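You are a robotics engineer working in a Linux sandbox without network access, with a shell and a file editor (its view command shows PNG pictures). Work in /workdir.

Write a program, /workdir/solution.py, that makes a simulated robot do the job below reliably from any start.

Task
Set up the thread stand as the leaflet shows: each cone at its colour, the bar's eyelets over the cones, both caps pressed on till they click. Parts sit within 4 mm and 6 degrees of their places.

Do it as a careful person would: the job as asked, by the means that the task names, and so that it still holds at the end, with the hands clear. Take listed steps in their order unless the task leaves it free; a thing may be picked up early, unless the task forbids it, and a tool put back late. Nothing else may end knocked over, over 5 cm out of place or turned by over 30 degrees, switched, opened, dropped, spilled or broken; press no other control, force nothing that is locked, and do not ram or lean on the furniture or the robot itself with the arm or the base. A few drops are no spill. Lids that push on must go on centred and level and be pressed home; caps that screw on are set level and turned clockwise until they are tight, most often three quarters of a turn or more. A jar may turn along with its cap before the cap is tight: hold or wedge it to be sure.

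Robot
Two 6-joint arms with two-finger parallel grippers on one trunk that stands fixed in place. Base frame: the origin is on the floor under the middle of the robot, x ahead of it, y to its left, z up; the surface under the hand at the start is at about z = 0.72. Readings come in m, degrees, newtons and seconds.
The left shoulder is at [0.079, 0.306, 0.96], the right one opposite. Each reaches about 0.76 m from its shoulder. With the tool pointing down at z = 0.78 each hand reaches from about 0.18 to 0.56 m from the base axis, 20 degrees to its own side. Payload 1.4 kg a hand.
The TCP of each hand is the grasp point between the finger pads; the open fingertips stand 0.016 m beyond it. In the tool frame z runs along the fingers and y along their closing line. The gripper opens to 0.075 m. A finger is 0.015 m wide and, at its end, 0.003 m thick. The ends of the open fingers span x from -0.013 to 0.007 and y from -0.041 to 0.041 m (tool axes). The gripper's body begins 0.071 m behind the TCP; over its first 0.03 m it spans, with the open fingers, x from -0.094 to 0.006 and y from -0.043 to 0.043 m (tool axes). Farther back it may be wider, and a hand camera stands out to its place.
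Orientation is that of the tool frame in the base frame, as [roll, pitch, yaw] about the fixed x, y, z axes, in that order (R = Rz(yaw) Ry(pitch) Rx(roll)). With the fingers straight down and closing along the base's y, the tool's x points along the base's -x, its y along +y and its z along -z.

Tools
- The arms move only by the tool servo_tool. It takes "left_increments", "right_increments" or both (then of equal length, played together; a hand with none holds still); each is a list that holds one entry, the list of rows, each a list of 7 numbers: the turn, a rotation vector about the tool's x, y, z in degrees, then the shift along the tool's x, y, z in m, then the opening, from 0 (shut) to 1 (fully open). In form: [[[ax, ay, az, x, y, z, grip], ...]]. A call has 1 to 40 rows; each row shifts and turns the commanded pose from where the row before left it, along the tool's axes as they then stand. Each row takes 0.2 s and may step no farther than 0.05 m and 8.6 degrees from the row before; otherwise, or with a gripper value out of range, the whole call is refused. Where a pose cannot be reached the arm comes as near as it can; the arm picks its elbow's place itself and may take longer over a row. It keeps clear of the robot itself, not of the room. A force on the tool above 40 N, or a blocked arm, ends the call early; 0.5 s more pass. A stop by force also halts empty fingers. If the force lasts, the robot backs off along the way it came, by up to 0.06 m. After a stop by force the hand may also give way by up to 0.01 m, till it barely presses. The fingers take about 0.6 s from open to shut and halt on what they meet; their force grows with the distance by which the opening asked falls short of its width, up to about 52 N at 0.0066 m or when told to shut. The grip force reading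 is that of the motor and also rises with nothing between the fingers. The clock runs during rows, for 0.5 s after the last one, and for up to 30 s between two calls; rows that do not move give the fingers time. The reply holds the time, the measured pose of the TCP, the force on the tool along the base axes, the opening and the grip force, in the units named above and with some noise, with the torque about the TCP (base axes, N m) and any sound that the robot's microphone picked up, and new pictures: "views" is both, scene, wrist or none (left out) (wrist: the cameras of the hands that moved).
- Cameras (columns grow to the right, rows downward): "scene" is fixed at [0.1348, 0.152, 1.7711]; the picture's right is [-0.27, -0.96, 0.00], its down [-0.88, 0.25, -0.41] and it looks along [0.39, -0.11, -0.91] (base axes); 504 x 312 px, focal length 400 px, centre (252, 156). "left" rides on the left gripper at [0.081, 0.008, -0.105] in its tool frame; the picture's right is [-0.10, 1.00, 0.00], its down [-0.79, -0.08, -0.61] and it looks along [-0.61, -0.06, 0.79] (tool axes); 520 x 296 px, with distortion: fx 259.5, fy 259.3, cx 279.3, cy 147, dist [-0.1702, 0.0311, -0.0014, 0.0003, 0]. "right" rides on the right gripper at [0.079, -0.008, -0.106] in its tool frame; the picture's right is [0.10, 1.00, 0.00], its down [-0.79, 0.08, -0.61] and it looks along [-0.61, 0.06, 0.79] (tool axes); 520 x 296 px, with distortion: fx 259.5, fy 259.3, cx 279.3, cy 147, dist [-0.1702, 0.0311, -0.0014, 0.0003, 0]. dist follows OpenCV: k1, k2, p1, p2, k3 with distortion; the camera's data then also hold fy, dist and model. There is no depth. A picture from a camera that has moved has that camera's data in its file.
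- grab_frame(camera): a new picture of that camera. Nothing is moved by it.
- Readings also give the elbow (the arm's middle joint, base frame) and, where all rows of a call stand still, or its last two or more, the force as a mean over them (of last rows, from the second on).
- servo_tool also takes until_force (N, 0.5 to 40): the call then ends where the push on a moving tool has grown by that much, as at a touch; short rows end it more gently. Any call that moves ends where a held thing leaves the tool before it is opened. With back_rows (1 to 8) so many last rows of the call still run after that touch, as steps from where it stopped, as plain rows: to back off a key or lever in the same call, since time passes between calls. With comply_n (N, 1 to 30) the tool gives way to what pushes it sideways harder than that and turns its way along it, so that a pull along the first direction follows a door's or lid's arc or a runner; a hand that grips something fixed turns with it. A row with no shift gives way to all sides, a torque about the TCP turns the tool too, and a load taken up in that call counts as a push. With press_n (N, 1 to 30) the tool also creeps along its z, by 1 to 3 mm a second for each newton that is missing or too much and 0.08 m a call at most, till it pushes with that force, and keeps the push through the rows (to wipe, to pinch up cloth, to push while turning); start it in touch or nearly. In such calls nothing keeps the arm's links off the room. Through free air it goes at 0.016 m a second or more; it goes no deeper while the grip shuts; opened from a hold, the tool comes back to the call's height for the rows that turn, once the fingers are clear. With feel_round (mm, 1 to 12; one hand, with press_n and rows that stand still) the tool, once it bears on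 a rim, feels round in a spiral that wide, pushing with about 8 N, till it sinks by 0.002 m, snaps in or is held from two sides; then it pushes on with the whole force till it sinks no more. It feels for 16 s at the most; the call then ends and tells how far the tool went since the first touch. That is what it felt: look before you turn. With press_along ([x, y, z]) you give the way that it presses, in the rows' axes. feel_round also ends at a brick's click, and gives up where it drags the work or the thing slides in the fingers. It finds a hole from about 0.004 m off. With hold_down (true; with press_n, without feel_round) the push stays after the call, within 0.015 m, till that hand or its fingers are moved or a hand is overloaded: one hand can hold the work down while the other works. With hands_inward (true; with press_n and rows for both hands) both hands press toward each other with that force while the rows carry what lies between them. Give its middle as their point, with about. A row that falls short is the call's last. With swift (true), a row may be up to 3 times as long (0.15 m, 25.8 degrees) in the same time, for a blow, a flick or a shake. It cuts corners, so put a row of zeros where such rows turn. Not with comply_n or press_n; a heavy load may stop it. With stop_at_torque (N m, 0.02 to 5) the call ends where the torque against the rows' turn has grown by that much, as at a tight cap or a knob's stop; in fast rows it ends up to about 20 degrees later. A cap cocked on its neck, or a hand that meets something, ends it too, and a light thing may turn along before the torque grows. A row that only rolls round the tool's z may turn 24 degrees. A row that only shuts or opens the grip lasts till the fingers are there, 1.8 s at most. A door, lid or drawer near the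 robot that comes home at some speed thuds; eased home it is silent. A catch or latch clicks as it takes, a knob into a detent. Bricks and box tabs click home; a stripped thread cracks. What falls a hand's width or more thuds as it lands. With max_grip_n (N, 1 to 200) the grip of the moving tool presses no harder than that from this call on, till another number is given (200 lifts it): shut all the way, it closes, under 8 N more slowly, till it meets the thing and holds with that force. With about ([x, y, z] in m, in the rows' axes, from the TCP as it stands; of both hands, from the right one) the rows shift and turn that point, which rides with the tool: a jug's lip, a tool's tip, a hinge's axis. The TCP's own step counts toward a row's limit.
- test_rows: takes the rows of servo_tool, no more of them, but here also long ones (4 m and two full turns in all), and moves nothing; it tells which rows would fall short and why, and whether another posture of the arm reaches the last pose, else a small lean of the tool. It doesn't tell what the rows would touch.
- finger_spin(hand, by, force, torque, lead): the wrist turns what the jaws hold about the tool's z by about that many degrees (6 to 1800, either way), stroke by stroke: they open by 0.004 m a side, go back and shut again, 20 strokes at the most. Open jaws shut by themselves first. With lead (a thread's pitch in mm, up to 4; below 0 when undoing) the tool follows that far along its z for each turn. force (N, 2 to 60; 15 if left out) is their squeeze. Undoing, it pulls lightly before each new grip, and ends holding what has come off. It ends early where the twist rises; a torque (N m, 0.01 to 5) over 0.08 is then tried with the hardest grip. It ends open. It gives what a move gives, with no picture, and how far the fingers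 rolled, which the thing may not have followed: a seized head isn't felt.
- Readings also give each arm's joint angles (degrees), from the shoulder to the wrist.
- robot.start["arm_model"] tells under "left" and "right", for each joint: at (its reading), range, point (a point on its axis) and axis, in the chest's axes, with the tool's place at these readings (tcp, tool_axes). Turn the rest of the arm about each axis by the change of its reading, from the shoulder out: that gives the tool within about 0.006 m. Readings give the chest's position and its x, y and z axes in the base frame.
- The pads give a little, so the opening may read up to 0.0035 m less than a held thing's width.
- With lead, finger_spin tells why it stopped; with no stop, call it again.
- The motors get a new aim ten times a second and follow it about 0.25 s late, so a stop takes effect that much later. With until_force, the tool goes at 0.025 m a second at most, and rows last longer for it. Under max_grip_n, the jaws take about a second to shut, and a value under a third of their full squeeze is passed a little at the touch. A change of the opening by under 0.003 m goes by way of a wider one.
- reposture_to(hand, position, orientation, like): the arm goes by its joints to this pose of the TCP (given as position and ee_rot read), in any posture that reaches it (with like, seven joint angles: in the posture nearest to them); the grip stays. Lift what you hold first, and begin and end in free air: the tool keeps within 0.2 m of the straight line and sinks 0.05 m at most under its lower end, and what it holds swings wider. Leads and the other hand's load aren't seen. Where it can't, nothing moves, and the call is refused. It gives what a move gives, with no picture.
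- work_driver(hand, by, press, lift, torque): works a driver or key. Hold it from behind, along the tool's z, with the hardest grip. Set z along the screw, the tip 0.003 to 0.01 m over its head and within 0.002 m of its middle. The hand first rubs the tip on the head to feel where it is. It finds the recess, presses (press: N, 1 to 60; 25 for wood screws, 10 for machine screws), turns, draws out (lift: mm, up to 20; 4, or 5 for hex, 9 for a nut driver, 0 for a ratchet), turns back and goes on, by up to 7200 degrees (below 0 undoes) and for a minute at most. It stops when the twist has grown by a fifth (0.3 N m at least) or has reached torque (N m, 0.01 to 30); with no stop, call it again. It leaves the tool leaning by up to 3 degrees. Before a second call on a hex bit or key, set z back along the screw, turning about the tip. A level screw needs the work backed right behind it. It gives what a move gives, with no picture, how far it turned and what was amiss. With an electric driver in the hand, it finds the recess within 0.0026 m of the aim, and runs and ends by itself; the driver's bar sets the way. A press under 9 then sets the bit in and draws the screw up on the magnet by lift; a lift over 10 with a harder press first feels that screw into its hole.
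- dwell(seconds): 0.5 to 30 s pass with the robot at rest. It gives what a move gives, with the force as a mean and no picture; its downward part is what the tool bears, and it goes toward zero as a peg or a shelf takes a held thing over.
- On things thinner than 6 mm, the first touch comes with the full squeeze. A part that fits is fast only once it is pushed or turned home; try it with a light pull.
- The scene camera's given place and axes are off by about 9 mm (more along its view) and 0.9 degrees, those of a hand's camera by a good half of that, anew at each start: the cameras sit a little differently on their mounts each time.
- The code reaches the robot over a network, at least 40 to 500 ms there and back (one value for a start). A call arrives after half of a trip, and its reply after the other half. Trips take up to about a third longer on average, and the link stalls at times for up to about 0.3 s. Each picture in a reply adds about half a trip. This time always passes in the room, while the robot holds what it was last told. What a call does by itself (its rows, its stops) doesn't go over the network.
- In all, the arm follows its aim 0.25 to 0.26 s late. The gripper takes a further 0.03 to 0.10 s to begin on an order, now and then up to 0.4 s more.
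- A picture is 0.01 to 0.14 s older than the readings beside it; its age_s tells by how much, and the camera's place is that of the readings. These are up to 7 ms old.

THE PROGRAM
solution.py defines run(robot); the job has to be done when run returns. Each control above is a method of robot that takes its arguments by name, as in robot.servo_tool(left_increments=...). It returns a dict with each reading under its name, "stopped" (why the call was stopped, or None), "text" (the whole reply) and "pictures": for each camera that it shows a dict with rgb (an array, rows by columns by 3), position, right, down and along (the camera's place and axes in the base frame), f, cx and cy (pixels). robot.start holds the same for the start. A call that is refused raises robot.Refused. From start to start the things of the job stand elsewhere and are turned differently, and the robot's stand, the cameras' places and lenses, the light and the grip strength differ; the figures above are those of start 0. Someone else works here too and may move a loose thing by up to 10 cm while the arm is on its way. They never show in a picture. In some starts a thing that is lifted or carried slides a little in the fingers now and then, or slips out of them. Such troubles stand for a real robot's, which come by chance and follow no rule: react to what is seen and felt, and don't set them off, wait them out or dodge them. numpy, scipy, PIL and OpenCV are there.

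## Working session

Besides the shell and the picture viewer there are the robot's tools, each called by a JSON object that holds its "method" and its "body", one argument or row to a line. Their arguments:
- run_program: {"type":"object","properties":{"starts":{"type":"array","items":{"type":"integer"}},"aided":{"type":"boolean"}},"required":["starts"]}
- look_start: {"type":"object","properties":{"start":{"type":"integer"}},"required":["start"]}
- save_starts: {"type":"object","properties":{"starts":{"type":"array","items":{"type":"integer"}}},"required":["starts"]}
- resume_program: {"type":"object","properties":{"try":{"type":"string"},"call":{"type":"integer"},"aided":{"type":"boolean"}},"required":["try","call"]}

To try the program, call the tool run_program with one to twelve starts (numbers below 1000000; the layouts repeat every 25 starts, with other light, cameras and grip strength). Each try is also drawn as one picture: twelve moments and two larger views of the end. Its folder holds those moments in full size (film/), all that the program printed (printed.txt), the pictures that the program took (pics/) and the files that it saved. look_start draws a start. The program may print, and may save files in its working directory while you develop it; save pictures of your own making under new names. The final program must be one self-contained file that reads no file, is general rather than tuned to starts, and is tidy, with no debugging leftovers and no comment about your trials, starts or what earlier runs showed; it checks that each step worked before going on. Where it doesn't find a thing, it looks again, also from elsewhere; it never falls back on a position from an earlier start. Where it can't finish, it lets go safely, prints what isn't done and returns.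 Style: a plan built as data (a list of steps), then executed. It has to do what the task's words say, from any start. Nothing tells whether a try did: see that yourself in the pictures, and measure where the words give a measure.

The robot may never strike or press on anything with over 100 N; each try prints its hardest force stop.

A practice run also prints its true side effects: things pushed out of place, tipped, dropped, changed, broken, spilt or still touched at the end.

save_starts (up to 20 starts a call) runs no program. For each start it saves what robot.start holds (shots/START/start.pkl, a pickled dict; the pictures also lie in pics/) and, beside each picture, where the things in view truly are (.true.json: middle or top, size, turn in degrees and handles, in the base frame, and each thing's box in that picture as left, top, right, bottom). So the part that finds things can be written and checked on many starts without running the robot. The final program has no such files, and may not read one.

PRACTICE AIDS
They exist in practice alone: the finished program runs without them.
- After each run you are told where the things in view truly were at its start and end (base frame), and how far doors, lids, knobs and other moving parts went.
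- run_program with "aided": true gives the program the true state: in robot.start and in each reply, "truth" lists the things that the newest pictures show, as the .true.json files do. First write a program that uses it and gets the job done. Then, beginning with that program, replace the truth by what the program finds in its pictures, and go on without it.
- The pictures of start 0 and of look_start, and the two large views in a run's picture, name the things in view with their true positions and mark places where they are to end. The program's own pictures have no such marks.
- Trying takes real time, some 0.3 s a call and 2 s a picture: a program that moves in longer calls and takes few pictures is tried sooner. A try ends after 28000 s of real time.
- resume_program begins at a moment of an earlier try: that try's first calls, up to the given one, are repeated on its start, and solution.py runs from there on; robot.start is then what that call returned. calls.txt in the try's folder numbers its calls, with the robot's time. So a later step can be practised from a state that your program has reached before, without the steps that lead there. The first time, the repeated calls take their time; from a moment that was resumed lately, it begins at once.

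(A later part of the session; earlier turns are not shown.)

{"method": "run_program", "body": {
  "starts": [87,88,89,90,91,92,93,94,95,96,97,98]
}}

```text
start 87: the program ran to its end; ended at 741 s after 215 calls; force stops 0; side effects: none; picture: runs/032_start87/film.png
truly, at the start (base frame, m): cone pad middle [0.398, -0.412, 0.724], turned 97.0 degrees; cone holder middle [0.53, -0.217, 0.735], turned -82.0 degrees; thread cone middle [0.475, 0.213, 0.767], turned -7.0 degrees; cone pad middle [0.418, -0.316, 0.724], turned 106.0 degrees; cone holder middle [0.469, -0.407, 0.735], turned 160.0 degrees; thread cone middle [0.387, 0.296, 0.767], turned 109.0 degrees; cone pad middle [0.662, -0.291, 0.724], turned 83.0 degrees; cone holder middle [0.446, -0.184, 0.735], turned 57.0 degrees; thread cone middle [0.395, 0.211, 0.767], turned 12.0 degrees; cone pad middle [0.527, -0.32, 0.724], turned -77.0 degrees; cone holder middle [0.739, -0.239, 0.735], turned -145.0 degrees; thread cone middle [0.519, 0.384, 0.767], turned 146.0 degrees; mast middle [0.643, 0.375, 0.817], turned 1.0 degrees; mast middle [0.645, 0.303, 0.817], turned 1.0 degrees; guide bar middle [0.386, 0.011, 0.726], turned -91.0 degrees; mast cap middle [0.438, -0.229, 0.728], turned 93.0 degrees
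truly, at the end (base frame, m): cone pad middle [0.506, -0.093, 0.738], turned 141.0 degrees; thread cone middle [0.507, 0.132, 0.789], turned -16.0 degrees; cone pad middle [0.506, -0.017, 0.738], turned 141.0 degrees; thread cone middle [0.507, 0.056, 0.789], turned 81.0 degrees; cone pad middle [0.506, 0.133, 0.738], turned 135.0 degrees; thread cone middle [0.508, -0.018, 0.789], turned -7.0 degrees; cone pad middle [0.506, 0.058, 0.738], turned -35.0 degrees; thread cone middle [0.507, -0.093, 0.789], turned 95.0 degrees; mast middle [0.563, -0.055, 0.827], turned -44.0 degrees; mast middle [0.563, 0.095, 0.827], turned -22.0 degrees; guide bar middle [0.538, 0.02, 0.905], turned -90.0 degrees; mast cap middle [0.563, -0.055, 0.92], turned 109.0 degrees; mast cap middle [0.563, 0.095, 0.92], turned 170.0 degrees; iron heat dial middle [0.489, 0.57, 0.94], turned to 0.0 degrees (shut 0.0, open 270.0); iron middle [0.474, 0.569, 0.936], turned 0.0 degrees; mast block middle [0.643, 0.339, 0.738], turned -88.0 degrees
truly, parts that move: iron heat dial turns from 0 (shut) to 270 (open) degrees: 0 at the start, 0 to 0 on the way, 0 at the end

start 88: the program ran to its end; ended at 864 s after 253 calls; force stops 0; side effects: none; picture: runs/032_start88/film.png
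truly, at the start (base frame, m): cone pad middle [0.542, -0.227, 0.724], turned -6.0 degrees; cone holder middle [0.445, -0.313, 0.735], turned -15.0 degrees; thread cone middle [0.549, 0.332, 0.767], turned 54.0 degrees; cone pad middle [0.467, -0.386, 0.724], turned -122.0 degrees; cone holder middle [0.459, -0.159, 0.735], turned -57.0 degrees; thread cone middle [0.426, 0.374, 0.767], turned 22.0 degrees; cone pad middle [0.682, -0.266, 0.724], turned -34.0 degrees; cone holder middle [0.611, -0.206, 0.735], turned 112.0 degrees; thread cone middle [0.462, 0.21, 0.767], turned 16.0 degrees; cone pad middle [0.546, -0.139, 0.724], turned -24.0 degrees; cone holder middle [0.748, -0.197, 0.735], turned 100.0 degrees; thread cone middle [0.54, 0.418, 0.767], turned -35.0 degrees; mast middle [0.663, 0.43, 0.817], turned -8.0 degrees; mast middle [0.653, 0.358, 0.817], turned -8.0 degrees; guide bar middle [0.437, 0.029, 0.726], turned 95.0 degrees; mast cap middle [0.38, -0.37, 0.728], turned 83.0 degrees
truly, at the end (base frame, m): cone pad middle [0.557, 0.033, 0.738], turned 12.0 degrees; thread cone middle [0.557, 0.181, 0.789], turned 36.0 degrees; cone pad middle [0.558, -0.042, 0.738], turned -53.0 degrees; thread cone middle [0.556, 0.108, 0.789], turned -11.0 degrees; cone pad middle [0.557, 0.108, 0.738], turned 19.0 degrees; thread cone middle [0.558, 0.034, 0.789], turned 1.0 degrees; cone pad middle [0.557, 0.183, 0.738], turned 37.0 degrees; thread cone middle [0.557, -0.042, 0.789], turned -70.0 degrees; mast middle [0.613, -0.005, 0.827], turned -50.0 degrees; mast middle [0.613, 0.145, 0.827], turned -29.0 degrees; guide bar middle [0.588, 0.069, 0.905], turned -90.0 degrees; mast cap middle [0.613, 0.145, 0.92], turned 147.0 degrees; mast cap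 middle [0.613, -0.005, 0.92], turned 108.0 degrees; iron middle [0.524, 0.619, 0.936], turned 0.0 degrees

start 89: the program ran to its end; ended at 842 s after 191 calls; force stops 0; side effects: none; picture: runs/032_start89/film.png
truly, at the start (base frame, m): cone pad middle [0.402, -0.125, 0.724], turned 168.0 degrees; cone holder middle [0.627, -0.376, 0.735], turned -96.0 degrees; thread cone middle [0.515, 0.282, 0.767], turned -40.0 degrees; cone pad middle [0.367, -0.235, 0.724], turned -33.0 degrees; cone holder middle [0.652, -0.182, 0.735], turned -42.0 degrees; thread cone middle [0.398, 0.414, 0.767], turned 80.0 degrees; cone pad middle [0.498, -0.141, 0.724], turned -74.0 degrees; cone holder middle [0.669, -0.29, 0.735], turned 39.0 degrees; thread cone middle [0.414, 0.302, 0.767], turned 35.0 degrees; cone pad middle [0.492, -0.223, 0.724], turned 21.0 degrees; cone holder middle [0.515, -0.299, 0.735], turned 18.0 degrees; thread cone middle [0.494, 0.403, 0.767], turned 62.0 degrees; mast middle [0.668, 0.422, 0.817], turned -18.0 degrees; mast middle [0.646, 0.353, 0.817], turned -18.0 degrees; guide bar middle [0.395, 0.052, 0.726], turned -90.0 degrees; mast cap middle [0.397, -0.393, 0.728], turned -73.0 degrees
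truly, at the end (base frame, m): cone pad middle [0.507, 0.182, 0.738], turned -147.0 degrees; thread cone middle [0.507, 0.182, 0.789], turned -53.0 degrees; cone pad middle [0.507, 0.033, 0.738], turned -6.0 degrees; thread cone middle [0.508, 0.108, 0.789], turned 38.0 degrees; cone pad middle [0.506, -0.043, 0.738], turned -58.0 degrees; thread cone middle [0.508, 0.032, 0.789], turned 4.0 degrees; cone pad middle [0.507, 0.108, 0.738], turned 61.0 degrees; thread cone middle [0.508, -0.043, 0.789], turned 10.0 degrees; mast middle [0.564, 0.252, 0.737], turned -4.0 degrees; mast middle [0.563, 0.145, 0.827], turned -41.0 degrees; guide bar middle [0.395, 0.052, 0.726], turned -90.0 degrees; mast cap middle [0.397, -0.393, 0.728], turned -73.0 degrees; mast cap middle [0.392, -0.316, 0.728], turned -107.0 degrees; iron heat dial middle [0.489, 0.62, 0.94], turned to 0.0 degrees (shut 0.0, open 270.0); iron middle [0.474, 0.619, 0.936], turned 0.0 degrees; thread stand base middle [0.522, 0.07, 0.761], turned -90.0 degrees
truly, parts that move: iron heat dial turns from 0 (shut) to 270 (open) degrees: 0 at the start, 0 to 0 on the way, 0 at the end
Trying again (pad): the way to the pad is not free.
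Trying again (mast): stopped in row 15 (left hand): the held thing left the tool; the commanded pose is now the measured one.
Trying again (mast): the mast is not where it was.
Stopped, as no mast is in sight and in reach. Not done: mast 2, bar 1, cap 1, cap 2.

start 90: the program ran to its end; ended at 831 s after 233 calls; force stops 0; side effects: none; picture: runs/032_start90/film.png
truly, at the start (base frame, m): cone pad middle [0.608, -0.301, 0.724], turned -98.0 degrees; cone holder middle [0.432, -0.369, 0.735], turned 140.0 degrees; thread cone middle [0.546, 0.263, 0.767], turned 14.0 degrees; cone pad middle [0.522, -0.425, 0.724], turned -162.0 degrees; cone holder middle [0.729, -0.368, 0.735], turned 109.0 degrees; thread cone middle [0.379, 0.371, 0.767], turned 37.0 degrees; cone pad middle [0.544, -0.206, 0.724], turned -43.0 degrees; cone holder middle [0.654, -0.236, 0.735], turned -14.0 degrees; thread cone middle [0.426, 0.246, 0.767], turned 70.0 degrees; cone pad middle [0.387, -0.228, 0.724], turned 151.0 degrees; cone holder middle [0.365, -0.318, 0.735], turned 8.0 degrees; thread cone middle [0.516, 0.356, 0.767], turned 104.0 degrees; mast middle [0.673, 0.371, 0.817], turned 4.0 degrees; mast middle [0.678, 0.299, 0.817], turned 4.0 degrees; guide bar middle [0.394, 0.019, 0.726], turned 89.0 degrees; mast cap middle [0.452, -0.437, 0.728], turned 112.0 degrees
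truly, at the end (base frame, m): cone pad middle [0.507, -0.018, 0.738], turned -67.0 degrees; thread cone middle [0.507, 0.134, 0.789], turned -2.0 degrees; cone pad middle [0.506, -0.092, 0.738], turned -92.0 degrees; thread cone middle [0.508, 0.057, 0.789], turned -4.0 degrees; cone pad middle [0.507, 0.057, 0.738], turned -15.0 degrees; thread cone middle [0.507, -0.016, 0.789], turned 42.0 degrees; cone pad middle [0.507, 0.133, 0.738], turned -170.0 degrees; thread cone middle [0.508, -0.093, 0.789], turned 47.0 degrees; mast middle [0.563, 0.095, 0.827], turned -24.0 degrees; mast middle [0.563, -0.055, 0.827], turned -31.0 degrees; guide bar middle [0.538, 0.02, 0.905], turned -90.0 degrees; mast cap middle [0.563, -0.055, 0.92], turned -174.0 degrees; mast cap middle [0.563, 0.095, 0.92], turned 178.0 degrees; iron heat dial middle [0.489, 0.57, 0.94], turned to 0.0 degrees (shut 0.0, open 270.0); iron middle [0.474, 0.569, 0.936], turned 0.0 degrees
truly, parts that move: iron heat dial turns from 0 (shut) to 270 (open) degrees: 0 at the start, 0 to 0 on the way, 0 at the end

start 91: the program ran to its end; ended at 1032 s after 278 calls; force stops 1, the hardest at 40 N; side effects: none; picture: runs/032_start91/film.png
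truly, at the start (base frame, m): cone pad middle [0.456, -0.275, 0.724], turned -51.0 degrees; cone holder middle [0.554, -0.187, 0.735], turned -115.0 degrees; thread cone middle [0.5, 0.228, 0.767], turned 176.0 degrees; cone pad middle [0.621, -0.281, 0.724], turned -41.0 degrees; cone holder middle [0.703, -0.352, 0.735], turned -171.0 degrees; thread cone middle [0.394, 0.361, 0.767], turned -51.0 degrees; cone pad middle [0.374, -0.245, 0.724], turned 75.0 degrees; cone holder middle [0.599, -0.42, 0.735], turned -130.0 degrees; thread cone middle [0.421, 0.27, 0.767], turned 48.0 degrees; cone pad middle [0.372, -0.379, 0.724], turned 5.0 degrees; cone holder middle [0.676, -0.21, 0.735], turned 123.0 degrees; thread cone middle [0.505, 0.354, 0.767], turned -23.0 degrees; mast middle [0.662, 0.372, 0.817], turned -9.0 degrees; mast middle [0.652, 0.301, 0.817], turned -9.0 degrees; guide bar middle [0.379, 0.036, 0.726], turned 96.0 degrees; mast cap middle [0.371, -0.437, 0.728], turned 64.0 degrees
truly, at the end (base frame, m): cone pad middle [0.506, 0.132, 0.738], turned -3.0 degrees; thread cone middle [0.507, 0.132, 0.789], turned 166.0 degrees; cone pad middle [0.507, -0.093, 0.738], turned -17.0 degrees; thread cone middle [0.508, 0.058, 0.789], turned -90.0 degrees; cone pad middle [0.507, -0.017, 0.738], turned 100.0 degrees; thread cone middle [0.509, -0.017, 0.789], turned 17.0 degrees; cone pad middle [0.507, 0.057, 0.738], turned 59.0 degrees; thread cone middle [0.508, -0.094, 0.789], turned -77.0 degrees; mast middle [0.563, -0.055, 0.827], turned -51.0 degrees; mast middle [0.563, 0.095, 0.827], turned -31.0 degrees; guide bar middle [0.538, 0.02, 0.905], turned -90.0 degrees; mast cap middle [0.563, -0.054, 0.92], turned 142.0 degrees;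 mast cap middle [0.563, 0.095, 0.92], turned -152.0 degrees; iron heat dial middle [0.489, 0.57, 0.94], turned to 0.0 degrees (shut 0.0, open 270.0); iron middle [0.474, 0.569, 0.936], turned 0.0 degrees
truly, parts that move: iron heat dial turns from 0 (shut) to 270 (open) degrees: 0 at the start, 0 to 0 on the way, 0 at the end
Trying again (holder): stopped in row 6 (right hand): the arm was blocked; the commanded pose is now the measured one.
Trying again (holder): the holder has slipped.
Trying again (holder): the holder has slipped.

start 92: the program ran to its end; ended at 869 s after 243 calls; force stops 0; side effects: none; picture: runs/032_start92/film.png
truly, at the start (base frame, m): cone pad middle [0.365, -0.149, 0.724], turned 102.0 degrees; cone holder middle [0.376, -0.301, 0.735], turned 21.0 degrees; thread cone middle [0.536, 0.289, 0.767], turned -39.0 degrees; cone pad middle [0.366, -0.37, 0.724], turned 75.0 degrees; cone holder middle [0.571, -0.224, 0.735], turned -98.0 degrees; thread cone middle [0.438, 0.409, 0.767], turned -14.0 degrees; cone pad middle [0.454, -0.233, 0.724], turned 13.0 degrees; cone holder middle [0.629, -0.231, 0.735], turned -51.0 degrees; thread cone middle [0.444, 0.251, 0.767], turned -5.0 degrees; cone pad middle [0.675, -0.327, 0.724], turned -23.0 degrees; cone holder middle [0.528, -0.276, 0.735], turned -114.0 degrees; thread cone middle [0.559, 0.388, 0.767], turned 119.0 degrees; mast middle [0.67, 0.366, 0.817], turned -2.0 degrees; mast middle [0.667, 0.294, 0.817], turned -2.0 degrees; guide bar middle [0.396, 0.039, 0.726], turned -97.0 degrees; mast cap middle [0.443, -0.324, 0.728], turned 58.0 degrees
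truly, at the end (base frame, m): cone pad middle [0.506, -0.017, 0.738], turned 109.0 degrees; thread cone middle [0.507, 0.132, 0.789], turned -58.0 degrees; cone pad middle [0.508, 0.058, 0.738], turned 127.0 degrees; thread cone middle [0.507, 0.057, 0.789], turned -59.0 degrees; cone pad middle [0.506, 0.133, 0.738], turned 62.0 degrees; thread cone middle [0.506, -0.018, 0.789], turned -34.0 degrees; cone pad middle [0.507, -0.093, 0.738], turned 4.0 degrees; thread cone middle [0.508, -0.092, 0.789], turned 67.0 degrees; mast middle [0.563, -0.055, 0.827], turned -44.0 degrees; mast middle [0.563, 0.095, 0.827], turned -25.0 degrees; guide bar middle [0.538, 0.019, 0.905], turned -90.0 degrees; mast cap middle [0.563, -0.055, 0.92], turned 88.0 degrees; mast cap middle [0.563, 0.095, 0.92], turned -165.0 degrees; iron heat dial middle [0.489, 0.57, 0.94], turned to 0.0 degrees (shut 0.0, open 270.0); iron middle [0.474, 0.569, 0.936], turned 0.0 degrees
truly, parts that move: iron heat dial turns from 0 (shut) to 270 (open) degrees: 0 at the start, 0 to 0 on the way, 0 at the end

start 93: the program ran to its end; ended at 803 s after 241 calls; force stops 0; side effects: none; picture: runs/032_start93/film.png
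truly, at the start (base frame, m): cone pad middle [0.549, -0.181, 0.724], turned 90.0 degrees; cone holder middle [0.656, -0.243, 0.735], turned -76.0 degrees; thread cone middle [0.473, 0.251, 0.767], turned -63.0 degrees; cone pad middle [0.49, -0.441, 0.724], turned 9.0 degrees; cone holder middle [0.684, -0.318, 0.735], turned 147.0 degrees; thread cone middle [0.392, 0.323, 0.767], turned -92.0 degrees; cone pad middle [0.38, -0.354, 0.724], turned -21.0 degrees; cone holder middle [0.64, -0.371, 0.735], turned 63.0 degrees; thread cone middle [0.371, 0.244, 0.767], turned 151.0 degrees; cone pad middle [0.455, -0.267, 0.724], turned -101.0 degrees; cone holder middle [0.386, -0.182, 0.735], turned -123.0 degrees; thread cone middle [0.501, 0.356, 0.767], turned 14.0 degrees; mast middle [0.626, 0.382, 0.817], turned 1.0 degrees; mast middle [0.628, 0.31, 0.817], turned 1.0 degrees; guide bar middle [0.388, 0.035, 0.726], turned -94.0 degrees; mast cap middle [0.454, -0.38, 0.728], turned -60.0 degrees
truly, at the end (base frame, m): cone pad middle [0.507, 0.133, 0.738], turned 129.0 degrees; thread cone middle [0.506, 0.132, 0.789], turned -77.0 degrees; cone pad middle [0.508, -0.092, 0.738], turned 98.0 degrees; thread cone middle [0.508, 0.057, 0.789], turned -124.0 degrees; cone pad middle [0.506, 0.057, 0.738], turned 27.0 degrees; thread cone middle [0.508, -0.018, 0.789], turned 127.0 degrees; cone pad middle [0.506, -0.018, 0.738], turned -85.0 degrees; thread cone middle [0.507, -0.094, 0.789], turned -30.0 degrees; mast middle [0.563, -0.055, 0.827], turned -42.0 degrees; mast middle [0.563, 0.095, 0.827], turned -22.0 degrees; guide bar middle [0.538, 0.02, 0.905], turned -90.0 degrees; mast cap middle [0.563, -0.055, 0.92], turned -22.0 degrees;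 mast cap middle [0.563, 0.095, 0.92], turned -64.0 degrees; iron heat dial middle [0.489, 0.57, 0.94], turned to 0.0 degrees (shut 0.0, open 270.0); iron middle [0.474, 0.569, 0.936], turned 0.0 degrees; mast block middle [0.626, 0.346, 0.738], turned -88.0 degrees
truly, parts that move: iron heat dial turns from 0 (shut) to 270 (open) degrees: 0 at the start, 0 to 0 on the way, 0 at the end
Trying again (pad): the pad is not where it was.
Trying again (cone): stopped in row 12 (left hand): the held thing left the tool; the commanded pose is now the measured one.

start 94: the program ran to its end; ended at 1338 s after 318 calls; force stops 0; side effects: none; picture: runs/032_start94/film.png
truly, at the start (base frame, m): cone pad middle [0.434, -0.179, 0.724], turned 31.0 degrees; cone holder middle [0.552, -0.493, 0.735], turned -120.0 degrees; thread cone middle [0.56, 0.184, 0.767], turned -150.0 degrees; cone pad middle [0.556, -0.361, 0.724], turned 159.0 degrees; cone holder middle [0.547, -0.252, 0.735], turned 133.0 degrees; thread cone middle [0.455, 0.27, 0.767], turned -177.0 degrees; cone pad middle [0.75, -0.3, 0.724], turned 11.0 degrees; cone holder middle [0.444, -0.334, 0.735], turned -172.0 degrees; thread cone middle [0.469, 0.193, 0.767], turned -71.0 degrees; cone holder middle [0.397, -0.465, 0.735], turned -125.0 degrees; thread cone middle [0.59, 0.268, 0.767], turned -131.0 degrees; mast middle [0.716, 0.31, 0.817], turned 22.0 degrees; mast middle [0.743, 0.243, 0.817], turned 22.0 degrees; guide bar middle [0.43, 0.011, 0.726], turned 79.0 degrees; mast cap middle [0.433, -0.256, 0.728], turned -44.0 degrees; mast cap middle [0.476, -0.399, 0.728], turned -114.0 degrees
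truly, at the end (base frame, m): cone pad middle [0.557, 0.083, 0.738], turned 67.0 degrees; thread cone middle [0.559, 0.082, 0.789], turned -162.0 degrees; cone pad middle [0.556, 0.007, 0.738], turned -170.0 degrees; thread cone middle [0.557, 0.007, 0.789], turned -147.0 degrees; cone pad middle [0.557, -0.142, 0.738], turned 18.0 degrees; thread cone middle [0.558, -0.067, 0.789], turned -101.0 degrees; cone pad middle [0.557, -0.068, 0.738], turned 18.0 degrees; thread cone middle [0.558, -0.142, 0.789], turned -142.0 degrees; mast middle [0.613, 0.045, 0.827], turned -5.0 degrees; mast middle [0.613, -0.105, 0.827], turned -11.0 degrees; guide bar middle [0.588, -0.03, 0.905], turned -90.0 degrees; mast cap middle [0.613, -0.106, 0.92], turned -31.0 degrees; mast cap middle [0.613, 0.045, 0.92], turned -70.0 degrees; iron middle [0.524, 0.519, 0.936], turned 0.0 degrees
truly, parts that move: iron heat dial turns from 0 (shut) to 270 (open) degrees: 0 at the start, 0 to 0 on the way, 0 at the end
Trying again (holder): the holder is not where it was.
Trying again (cone): stopped in row 13 (left hand): the held thing left the tool; the commanded pose is now the measured one.

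start 95: the program ran to its end; ended at 939 s after 240 calls; force stops 0; side effects: none; picture: runs/032_start95/film.png
truly, at the start (base frame, m): cone pad middle [0.34, -0.186, 0.724], turned -98.0 degrees; cone holder middle [0.46, -0.452, 0.735], turned -154.0 degrees; thread cone middle [0.452, 0.234, 0.767], turned -11.0 degrees; cone pad middle [0.405, -0.289, 0.724], turned 7.0 degrees; cone holder middle [0.366, -0.358, 0.735], turned -99.0 degrees; thread cone middle [0.365, 0.336, 0.767], turned 7.0 degrees; cone pad middle [0.433, -0.176, 0.724], turned 158.0 degrees; cone holder middle [0.649, -0.278, 0.735], turned 125.0 degrees; thread cone middle [0.373, 0.235, 0.767], turned 127.0 degrees; cone pad middle [0.705, -0.352, 0.724], turned 97.0 degrees; cone holder middle [0.572, -0.256, 0.735], turned -141.0 degrees; thread cone middle [0.496, 0.339, 0.767], turned -110.0 degrees; mast middle [0.609, 0.358, 0.817], turned 2.0 degrees; mast middle [0.611, 0.286, 0.817], turned 2.0 degrees; guide bar middle [0.401, 0.025, 0.726], turned -91.0 degrees; mast cap middle [0.447, -0.383, 0.728], turned 148.0 degrees
truly, at the end (base frame, m): cone pad middle [0.507, 0.058, 0.738], turned -83.0 degrees; thread cone middle [0.507, 0.131, 0.789], turned -21.0 degrees; cone pad middle [0.508, 0.133, 0.738], turned 57.0 degrees; thread cone middle [0.508, 0.058, 0.789], turned -29.0 degrees; cone pad middle [0.508, -0.092, 0.738], turned 163.0 degrees; thread cone middle [0.508, -0.017, 0.789], turned 103.0 degrees; cone pad middle [0.507, -0.017, 0.738], turned 134.0 degrees; thread cone middle [0.508, -0.094, 0.789], turned -173.0 degrees; mast middle [0.563, 0.095, 0.827], turned -26.0 degrees; mast middle [0.563, -0.055, 0.827],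 turned -32.0 degrees; guide bar middle [0.538, 0.019, 0.905], turned -90.0 degrees; mast cap middle [0.563, 0.095, 0.92], turned -162.0 degrees; mast cap middle [0.563, -0.055, 0.92], turned 159.0 degrees; iron heat dial middle [0.489, 0.57, 0.94], turned to 0.0 degrees (shut 0.0, open 270.0); iron middle [0.474, 0.569, 0.936], turned 0.0 degrees; mast block middle [0.61, 0.32, 0.738], turned -88.0 degrees
truly, parts that move: iron heat dial turns from 0 (shut) to 270 (open) degrees: 0 at the start, 0 to 0 on the way, 0 at the end
Trying again (pad): the pad is not where it was.
Trying again (pad): the fingers did not get round the pad.

start 96: the program ran to its end; ended at 777 s after 228 calls; force stops 0; side effects: none; picture: runs/032_start96/film.png
truly, at the start (base frame, m): cone pad middle [0.393, -0.176, 0.724], turned 41.0 degrees; cone holder middle [0.572, -0.263, 0.735], turned 148.0 degrees; thread cone middle [0.499, 0.257, 0.767], turned -98.0 degrees; cone pad middle [0.407, -0.268, 0.724], turned -16.0 degrees; cone holder middle [0.488, -0.437, 0.735], turned -80.0 degrees; thread cone middle [0.351, 0.396, 0.767], turned 165.0 degrees; cone pad middle [0.494, -0.275, 0.724], turned -91.0 degrees; cone holder middle [0.59, -0.417, 0.735], turned 125.0 degrees; thread cone middle [0.398, 0.213, 0.767], turned -151.0 degrees; cone pad middle [0.494, -0.192, 0.724], turned 53.0 degrees; cone holder middle [0.412, -0.334, 0.735], turned 47.0 degrees; thread cone middle [0.493, 0.349, 0.767], turned -124.0 degrees; mast middle [0.612, 0.378, 0.817], turned 3.0 degrees; mast middle [0.616, 0.306, 0.817], turned 3.0 degrees; guide bar middle [0.376, 0.025, 0.726], turned -89.0 degrees; mast cap middle [0.429, -0.39, 0.728], turned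 -142.0 degrees
truly, at the end (base frame, m): cone pad middle [0.506, 0.132, 0.738], turned 70.0 degrees; thread cone middle [0.507, 0.134, 0.789], turned -113.0 degrees; cone pad middle [0.507, -0.093, 0.738], turned 5.0 degrees; thread cone middle [0.507, 0.057, 0.789], turned 116.0 degrees; cone pad middle [0.506, -0.017, 0.738], turned -62.0 degrees; thread cone middle [0.507, -0.019, 0.789], turned -172.0 degrees; cone pad middle [0.506, 0.057, 0.738], turned 76.0 degrees; thread cone middle [0.506, -0.094, 0.789], turned -172.0 degrees; mast middle [0.563, -0.055, 0.827], turned -42.0 degrees; mast middle [0.563, 0.095, 0.827], turned -20.0 degrees; guide bar middle [0.538, 0.02, 0.905], turned -90.0 degrees; mast cap middle [0.563, -0.055, 0.92], turned -102.0 degrees; mast cap middle [0.563, 0.095, 0.92], turned -61.0 degrees; iron heat dial middle [0.489, 0.57, 0.94], turned to 0.0 degrees (shut 0.0, open 270.0); iron middle [0.474, 0.569, 0.936], turned 0.0 degrees; mast block middle [0.614, 0.341, 0.738], turned -87.0 degrees
truly, parts that move: iron heat dial turns from 0 (shut) to 270 (open) degrees: 0 at the start, 0 to 0 on the way, 0 at the end

start 97: the program ran to its end; ended at 810 s after 244 calls; force stops 0; side effects: none; picture: runs/032_start97/film.png
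truly, at the start (base frame, m): cone pad middle [0.327, -0.428, 0.724], turned 124.0 degrees; cone holder middle [0.625, -0.439, 0.735], turned -58.0 degrees; thread cone middle [0.432, 0.231, 0.767], turned -176.0 degrees; cone pad middle [0.479, -0.236, 0.724], turned 37.0 degrees; thread cone middle [0.377, 0.385, 0.767], turned 76.0 degrees; cone pad middle [0.675, -0.294, 0.724], turned -10.0 degrees; cone holder middle [0.327, -0.152, 0.735], turned -139.0 degrees; thread cone middle [0.329, 0.24, 0.767], turned 156.0 degrees; cone pad middle [0.355, -0.345, 0.724], turned 79.0 degrees; cone holder middle [0.441, -0.347, 0.735], turned -112.0 degrees; thread cone middle [0.457, 0.336, 0.767], turned 64.0 degrees; mast middle [0.555, 0.382, 0.817], turned -1.0 degrees; mast middle [0.554, 0.31, 0.817], turned -1.0 degrees; guide bar middle [0.344, 0.02, 0.726], turned -90.0 degrees; mast cap middle [0.41, -0.239, 0.728], turned 76.0 degrees; mast cap middle [0.403, -0.177, 0.728], turned -6.0 degrees
truly, at the end (base frame, m): cone pad middle [0.456, -0.092, 0.738], turned -141.0 degrees; thread cone middle [0.457, 0.132, 0.789], turned 172.0 degrees; cone pad middle [0.456, 0.132, 0.738], turned 84.0 degrees; thread cone middle [0.458, 0.058, 0.789], turned 31.0 degrees; cone pad middle [0.457, -0.018, 0.738], turned 19.0 degrees; thread cone middle [0.456, -0.019, 0.789], turned 131.0 degrees; cone pad middle [0.458, 0.058, 0.738], turned 129.0 degrees; thread cone middle [0.457, -0.092, 0.789], turned 8.0 degrees; mast middle [0.513, -0.055, 0.827], turned -48.0 degrees; mast middle [0.513, 0.095, 0.827], turned -26.0 degrees; guide bar middle [0.488, 0.02, 0.905], turned -90.0 degrees; mast cap middle [0.513, -0.056, 0.92], turned 97.0 degrees; mast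 cap middle [0.513, 0.095, 0.92], turned 17.0 degrees; iron heat dial middle [0.439, 0.57, 0.94], turned to 0.0 degrees (shut 0.0, open 270.0); iron middle [0.424, 0.569, 0.936], turned 0.0 degrees; mast block middle [0.554, 0.346, 0.738], turned -91.0 degrees
truly, parts that move: iron heat dial turns from 0 (shut) to 270 (open) degrees: 0 at the start, 0 to 0 on the way, 0 at the end

start 98: the program ran to its end; ended at 813 s after 224 calls; force stops 0; side effects: none; picture: runs/032_start98/film.png
truly, at the start (base frame, m): cone pad middle [0.38, -0.339, 0.724], turned 92.0 degrees; cone holder middle [0.662, -0.252, 0.735], turned -179.0 degrees; thread cone middle [0.48, 0.263, 0.767], turned -1.0 degrees; cone pad middle [0.305, -0.209, 0.724], turned -126.0 degrees; cone holder middle [0.527, -0.332, 0.735], turned -118.0 degrees; thread cone middle [0.341, 0.385, 0.767], turned 2.0 degrees; cone pad middle [0.624, -0.413, 0.724], turned -97.0 degrees; cone holder middle [0.667, -0.349, 0.735], turned -27.0 degrees; thread cone middle [0.35, 0.225, 0.767], turned -75.0 degrees; cone pad middle [0.305, -0.396, 0.724], turned -94.0 degrees; cone holder middle [0.408, -0.44, 0.735], turned -5.0 degrees; thread cone middle [0.502, 0.362, 0.767], turned 115.0 degrees; mast middle [0.624, 0.355, 0.817], turned 5.0 degrees; mast middle [0.63, 0.283, 0.817], turned 5.0 degrees; guide bar middle [0.339, 0.007, 0.726], turned -96.0 degrees; mast cap middle [0.419, -0.241, 0.728], turned 3.0 degrees
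truly, at the end (base frame, m): cone pad middle [0.457, 0.133, 0.738], turned 147.0 degrees; thread cone middle [0.457, 0.134, 0.789], turned -19.0 degrees; cone pad middle [0.457, -0.017, 0.738], turned -112.0 degrees; thread cone middle [0.456, 0.056, 0.789], turned -53.0 degrees; cone pad middle [0.456, 0.057, 0.738], turned -44.0 degrees; thread cone middle [0.457, -0.018, 0.789], turned -106.0 degrees; cone pad middle [0.457, -0.092, 0.738], turned -46.0 degrees; thread cone middle [0.456, -0.094, 0.789], turned 64.0 degrees; mast middle [0.513, 0.095, 0.827], turned -24.0 degrees; mast middle [0.513, -0.055, 0.827], turned -30.0 degrees; guide bar middle [0.488, 0.019, 0.905], turned -90.0 degrees; mast cap middle [0.513, -0.055, 0.92], turned 23.0 degrees; mast cap middle [0.513, 0.095, 0.92], turned -76.0 degrees; iron heat dial middle [0.439, 0.57, 0.94], turned to 0.0 degrees (shut 0.0, open 270.0); iron middle [0.424, 0.569, 0.936], turned 0.0 degrees; mast block middle [0.626, 0.318, 0.738], turned -85.0 degrees
truly, parts that move: iron heat dial turns from 0 (shut) to 270 (open) degrees: 0 at the start, 0 to 0 on the way, 0 at the end
```

```bash
cd /workdir && cmp solution.py final_v9.py && echo same; cat runs/032_start89/printed.txt; tail -60 runs/032_start89/calls.txt | cut -c1-200; ls runs/032_start89 runs/032_start89/pics | tail -50
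```

```text
same
Trying again (pad): the way to the pad is not free.
Trying again (mast): stopped in row 15 (left hand): the held thing left the tool; the commanded pose is now the measured one.
Trying again (mast): the mast is not where it was.
Stopped, as no mast is in sight and in reach. Not done: mast 2, bar 1, cap 1, cap 2.
132 498.4 s servo_tool
133 503.2 s servo_tool
134 504.6 s servo_tool
135 507.3 s servo_tool
136 513.2 s servo_tool
137 517.9 s servo_tool
138 520.8 s servo_tool
139 523.2 s servo_tool
140 526.8 s servo_tool
141 530.5 s servo_tool
142 533.3 s servo_tool
143 538.0 s servo_tool
144 539.4 s servo_tool
145 542.1 s servo_tool
146 550.6 s servo_tool
147 554.1 s servo_tool
148 555.8 s servo_tool
149 559.0 s servo_tool
150 562.9 s servo_tool
151 564.5 s servo_tool
152 567.2 s servo_tool
153 569.7 s servo_tool
154 570.8 s reposture_to
155 574.0 s servo_tool
156 583.2 s servo_tool
157 594.1 s servo_tool
158 625.8 s servo_tool
159 629.3 s servo_tool
160 631.0 s servo_tool
161 634.2 s servo_tool
162 638.8 s servo_tool
163 645.0 s servo_tool
164 648.9 s servo_tool
165 649.9 s servo_tool
166 653.8 s servo_tool
167 654.9 s servo_tool
168 657.9 s servo_tool
169 659.7 s servo_tool
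170 663.0 s servo_tool
171 664.4 s servo_tool
172 667.1 s servo_tool
173 668.5 s servo_tool
174 687.6 s servo_tool
175 696.6 s servo_tool
176 700.0 s servo_tool
177 705.5 s servo_tool
178 719.4 s servo_tool
179 721.7 s servo_tool
180 729.6 s servo_tool
181 742.9 s servo_tool
182 753.4 s servo_tool
183 756.6 s servo_tool
184 773.2 s servo_tool
185 779.5 s servo_tool
186 788.0 s servo_tool
187 795.5 s servo_tool
188 808.2 s servo_tool
189 814.0 s servo_tool
190 822.5 s servo_tool
191 841.4 s servo_tool
197_left.json
197_left.png
199_left.json
199_left.png
200_left.json
200_left.png
202_left.json
202_left.png
205_left.json
205_left.png
206_right.json
206_right.png
208_right.json
208_right.png
210_right.json
210_right.png
211_left.json
211_left.png
212_right.json
212_right.png
216_left.json
216_left.png
217_right.json
217_right.png
221_right.json
221_right.png
222_right.json
222_right.png
224_right.json
224_right.png
225_right.json
225_right.png
226_right.json
226_right.png
228_right.json
228_right.png
229_right.json
229_right.png
230_right.json
230_right.png
231_right.json
231_right.png
232_right.json
232_right.png
234_right.json
234_right.png
236_left.json
236_left.png
237_left.json
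237_left.png
```

View /workdir/runs/032_start89/film.png

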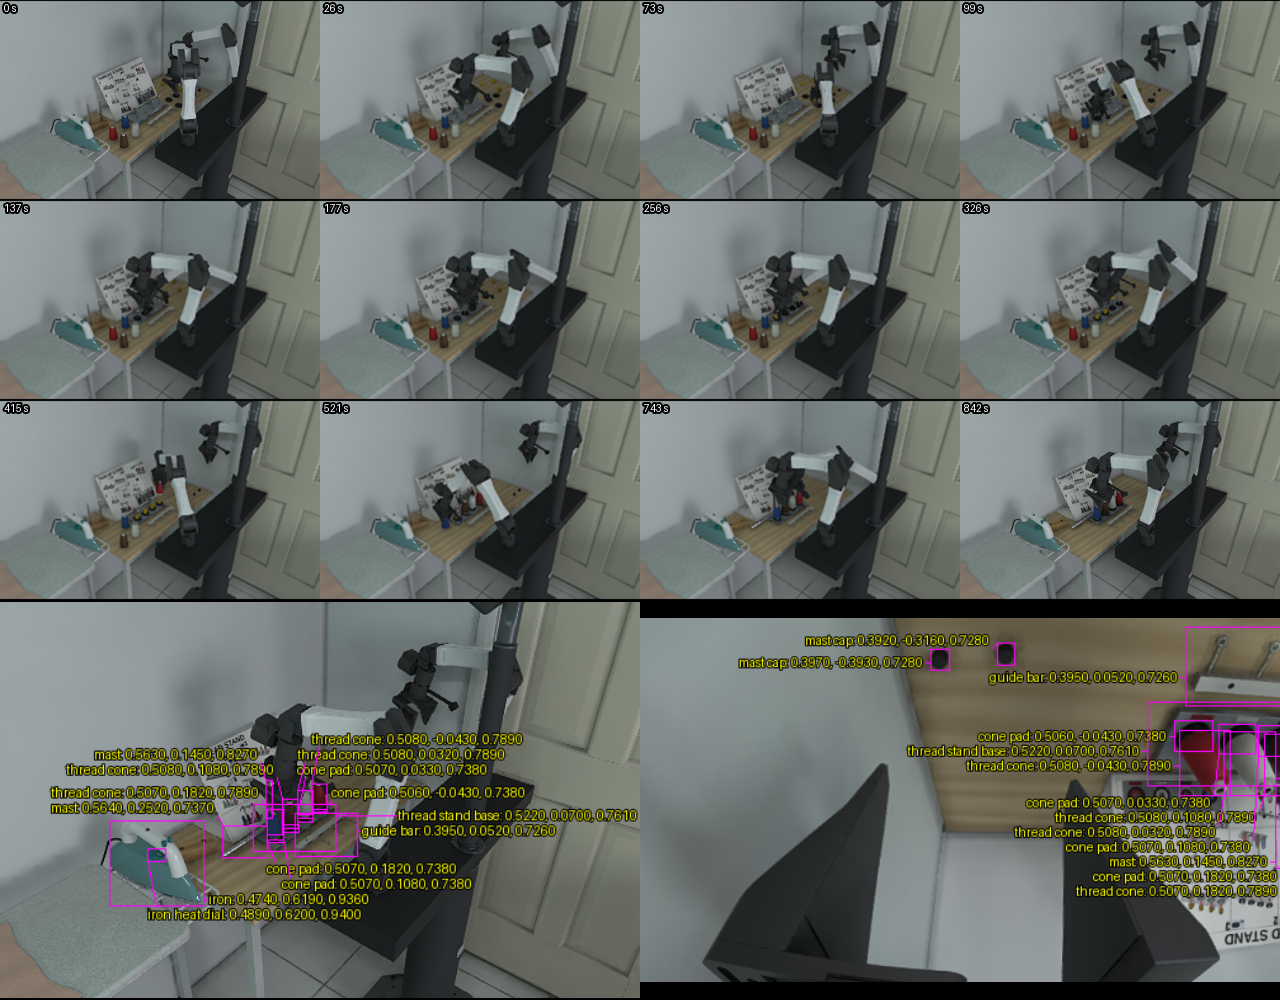

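```bash
cd /workdir && cat sheet.py; ls runs/032_start89/pics/*.png | wc -l
```

```text
import sys,glob,os
from PIL import Image,ImageDraw
run,scale,cols,a,b=sys.argv[1],float(sys.argv[2]),int(sys.argv[3]),int(sys.argv[4]),int(sys.argv[5])
fs=[f for f in sorted(glob.glob(f'runs/{run}/pics/*.png')) if os.path.basename(f)[:3].isdigit() and a<=int(os.path.basename(f).split('_')[0])<=b]
w,h=int(520*scale),int(296*scale)
S=Image.new('RGB',(w*cols,h*((len(fs)+cols-1)//cols)))
for i,f in enumerate(fs):
    im=Image.open(f).convert('RGB').resize((w,h),Image.LANCZOS); ImageDraw.Draw(im).text((3,3),os.path.basename(f)[:-4],fill=(255,255,0))
    S.paste(im,(w*(i%cols),h*(i//cols)))
S.save('v/a.png'); print(len(fs))
108
```

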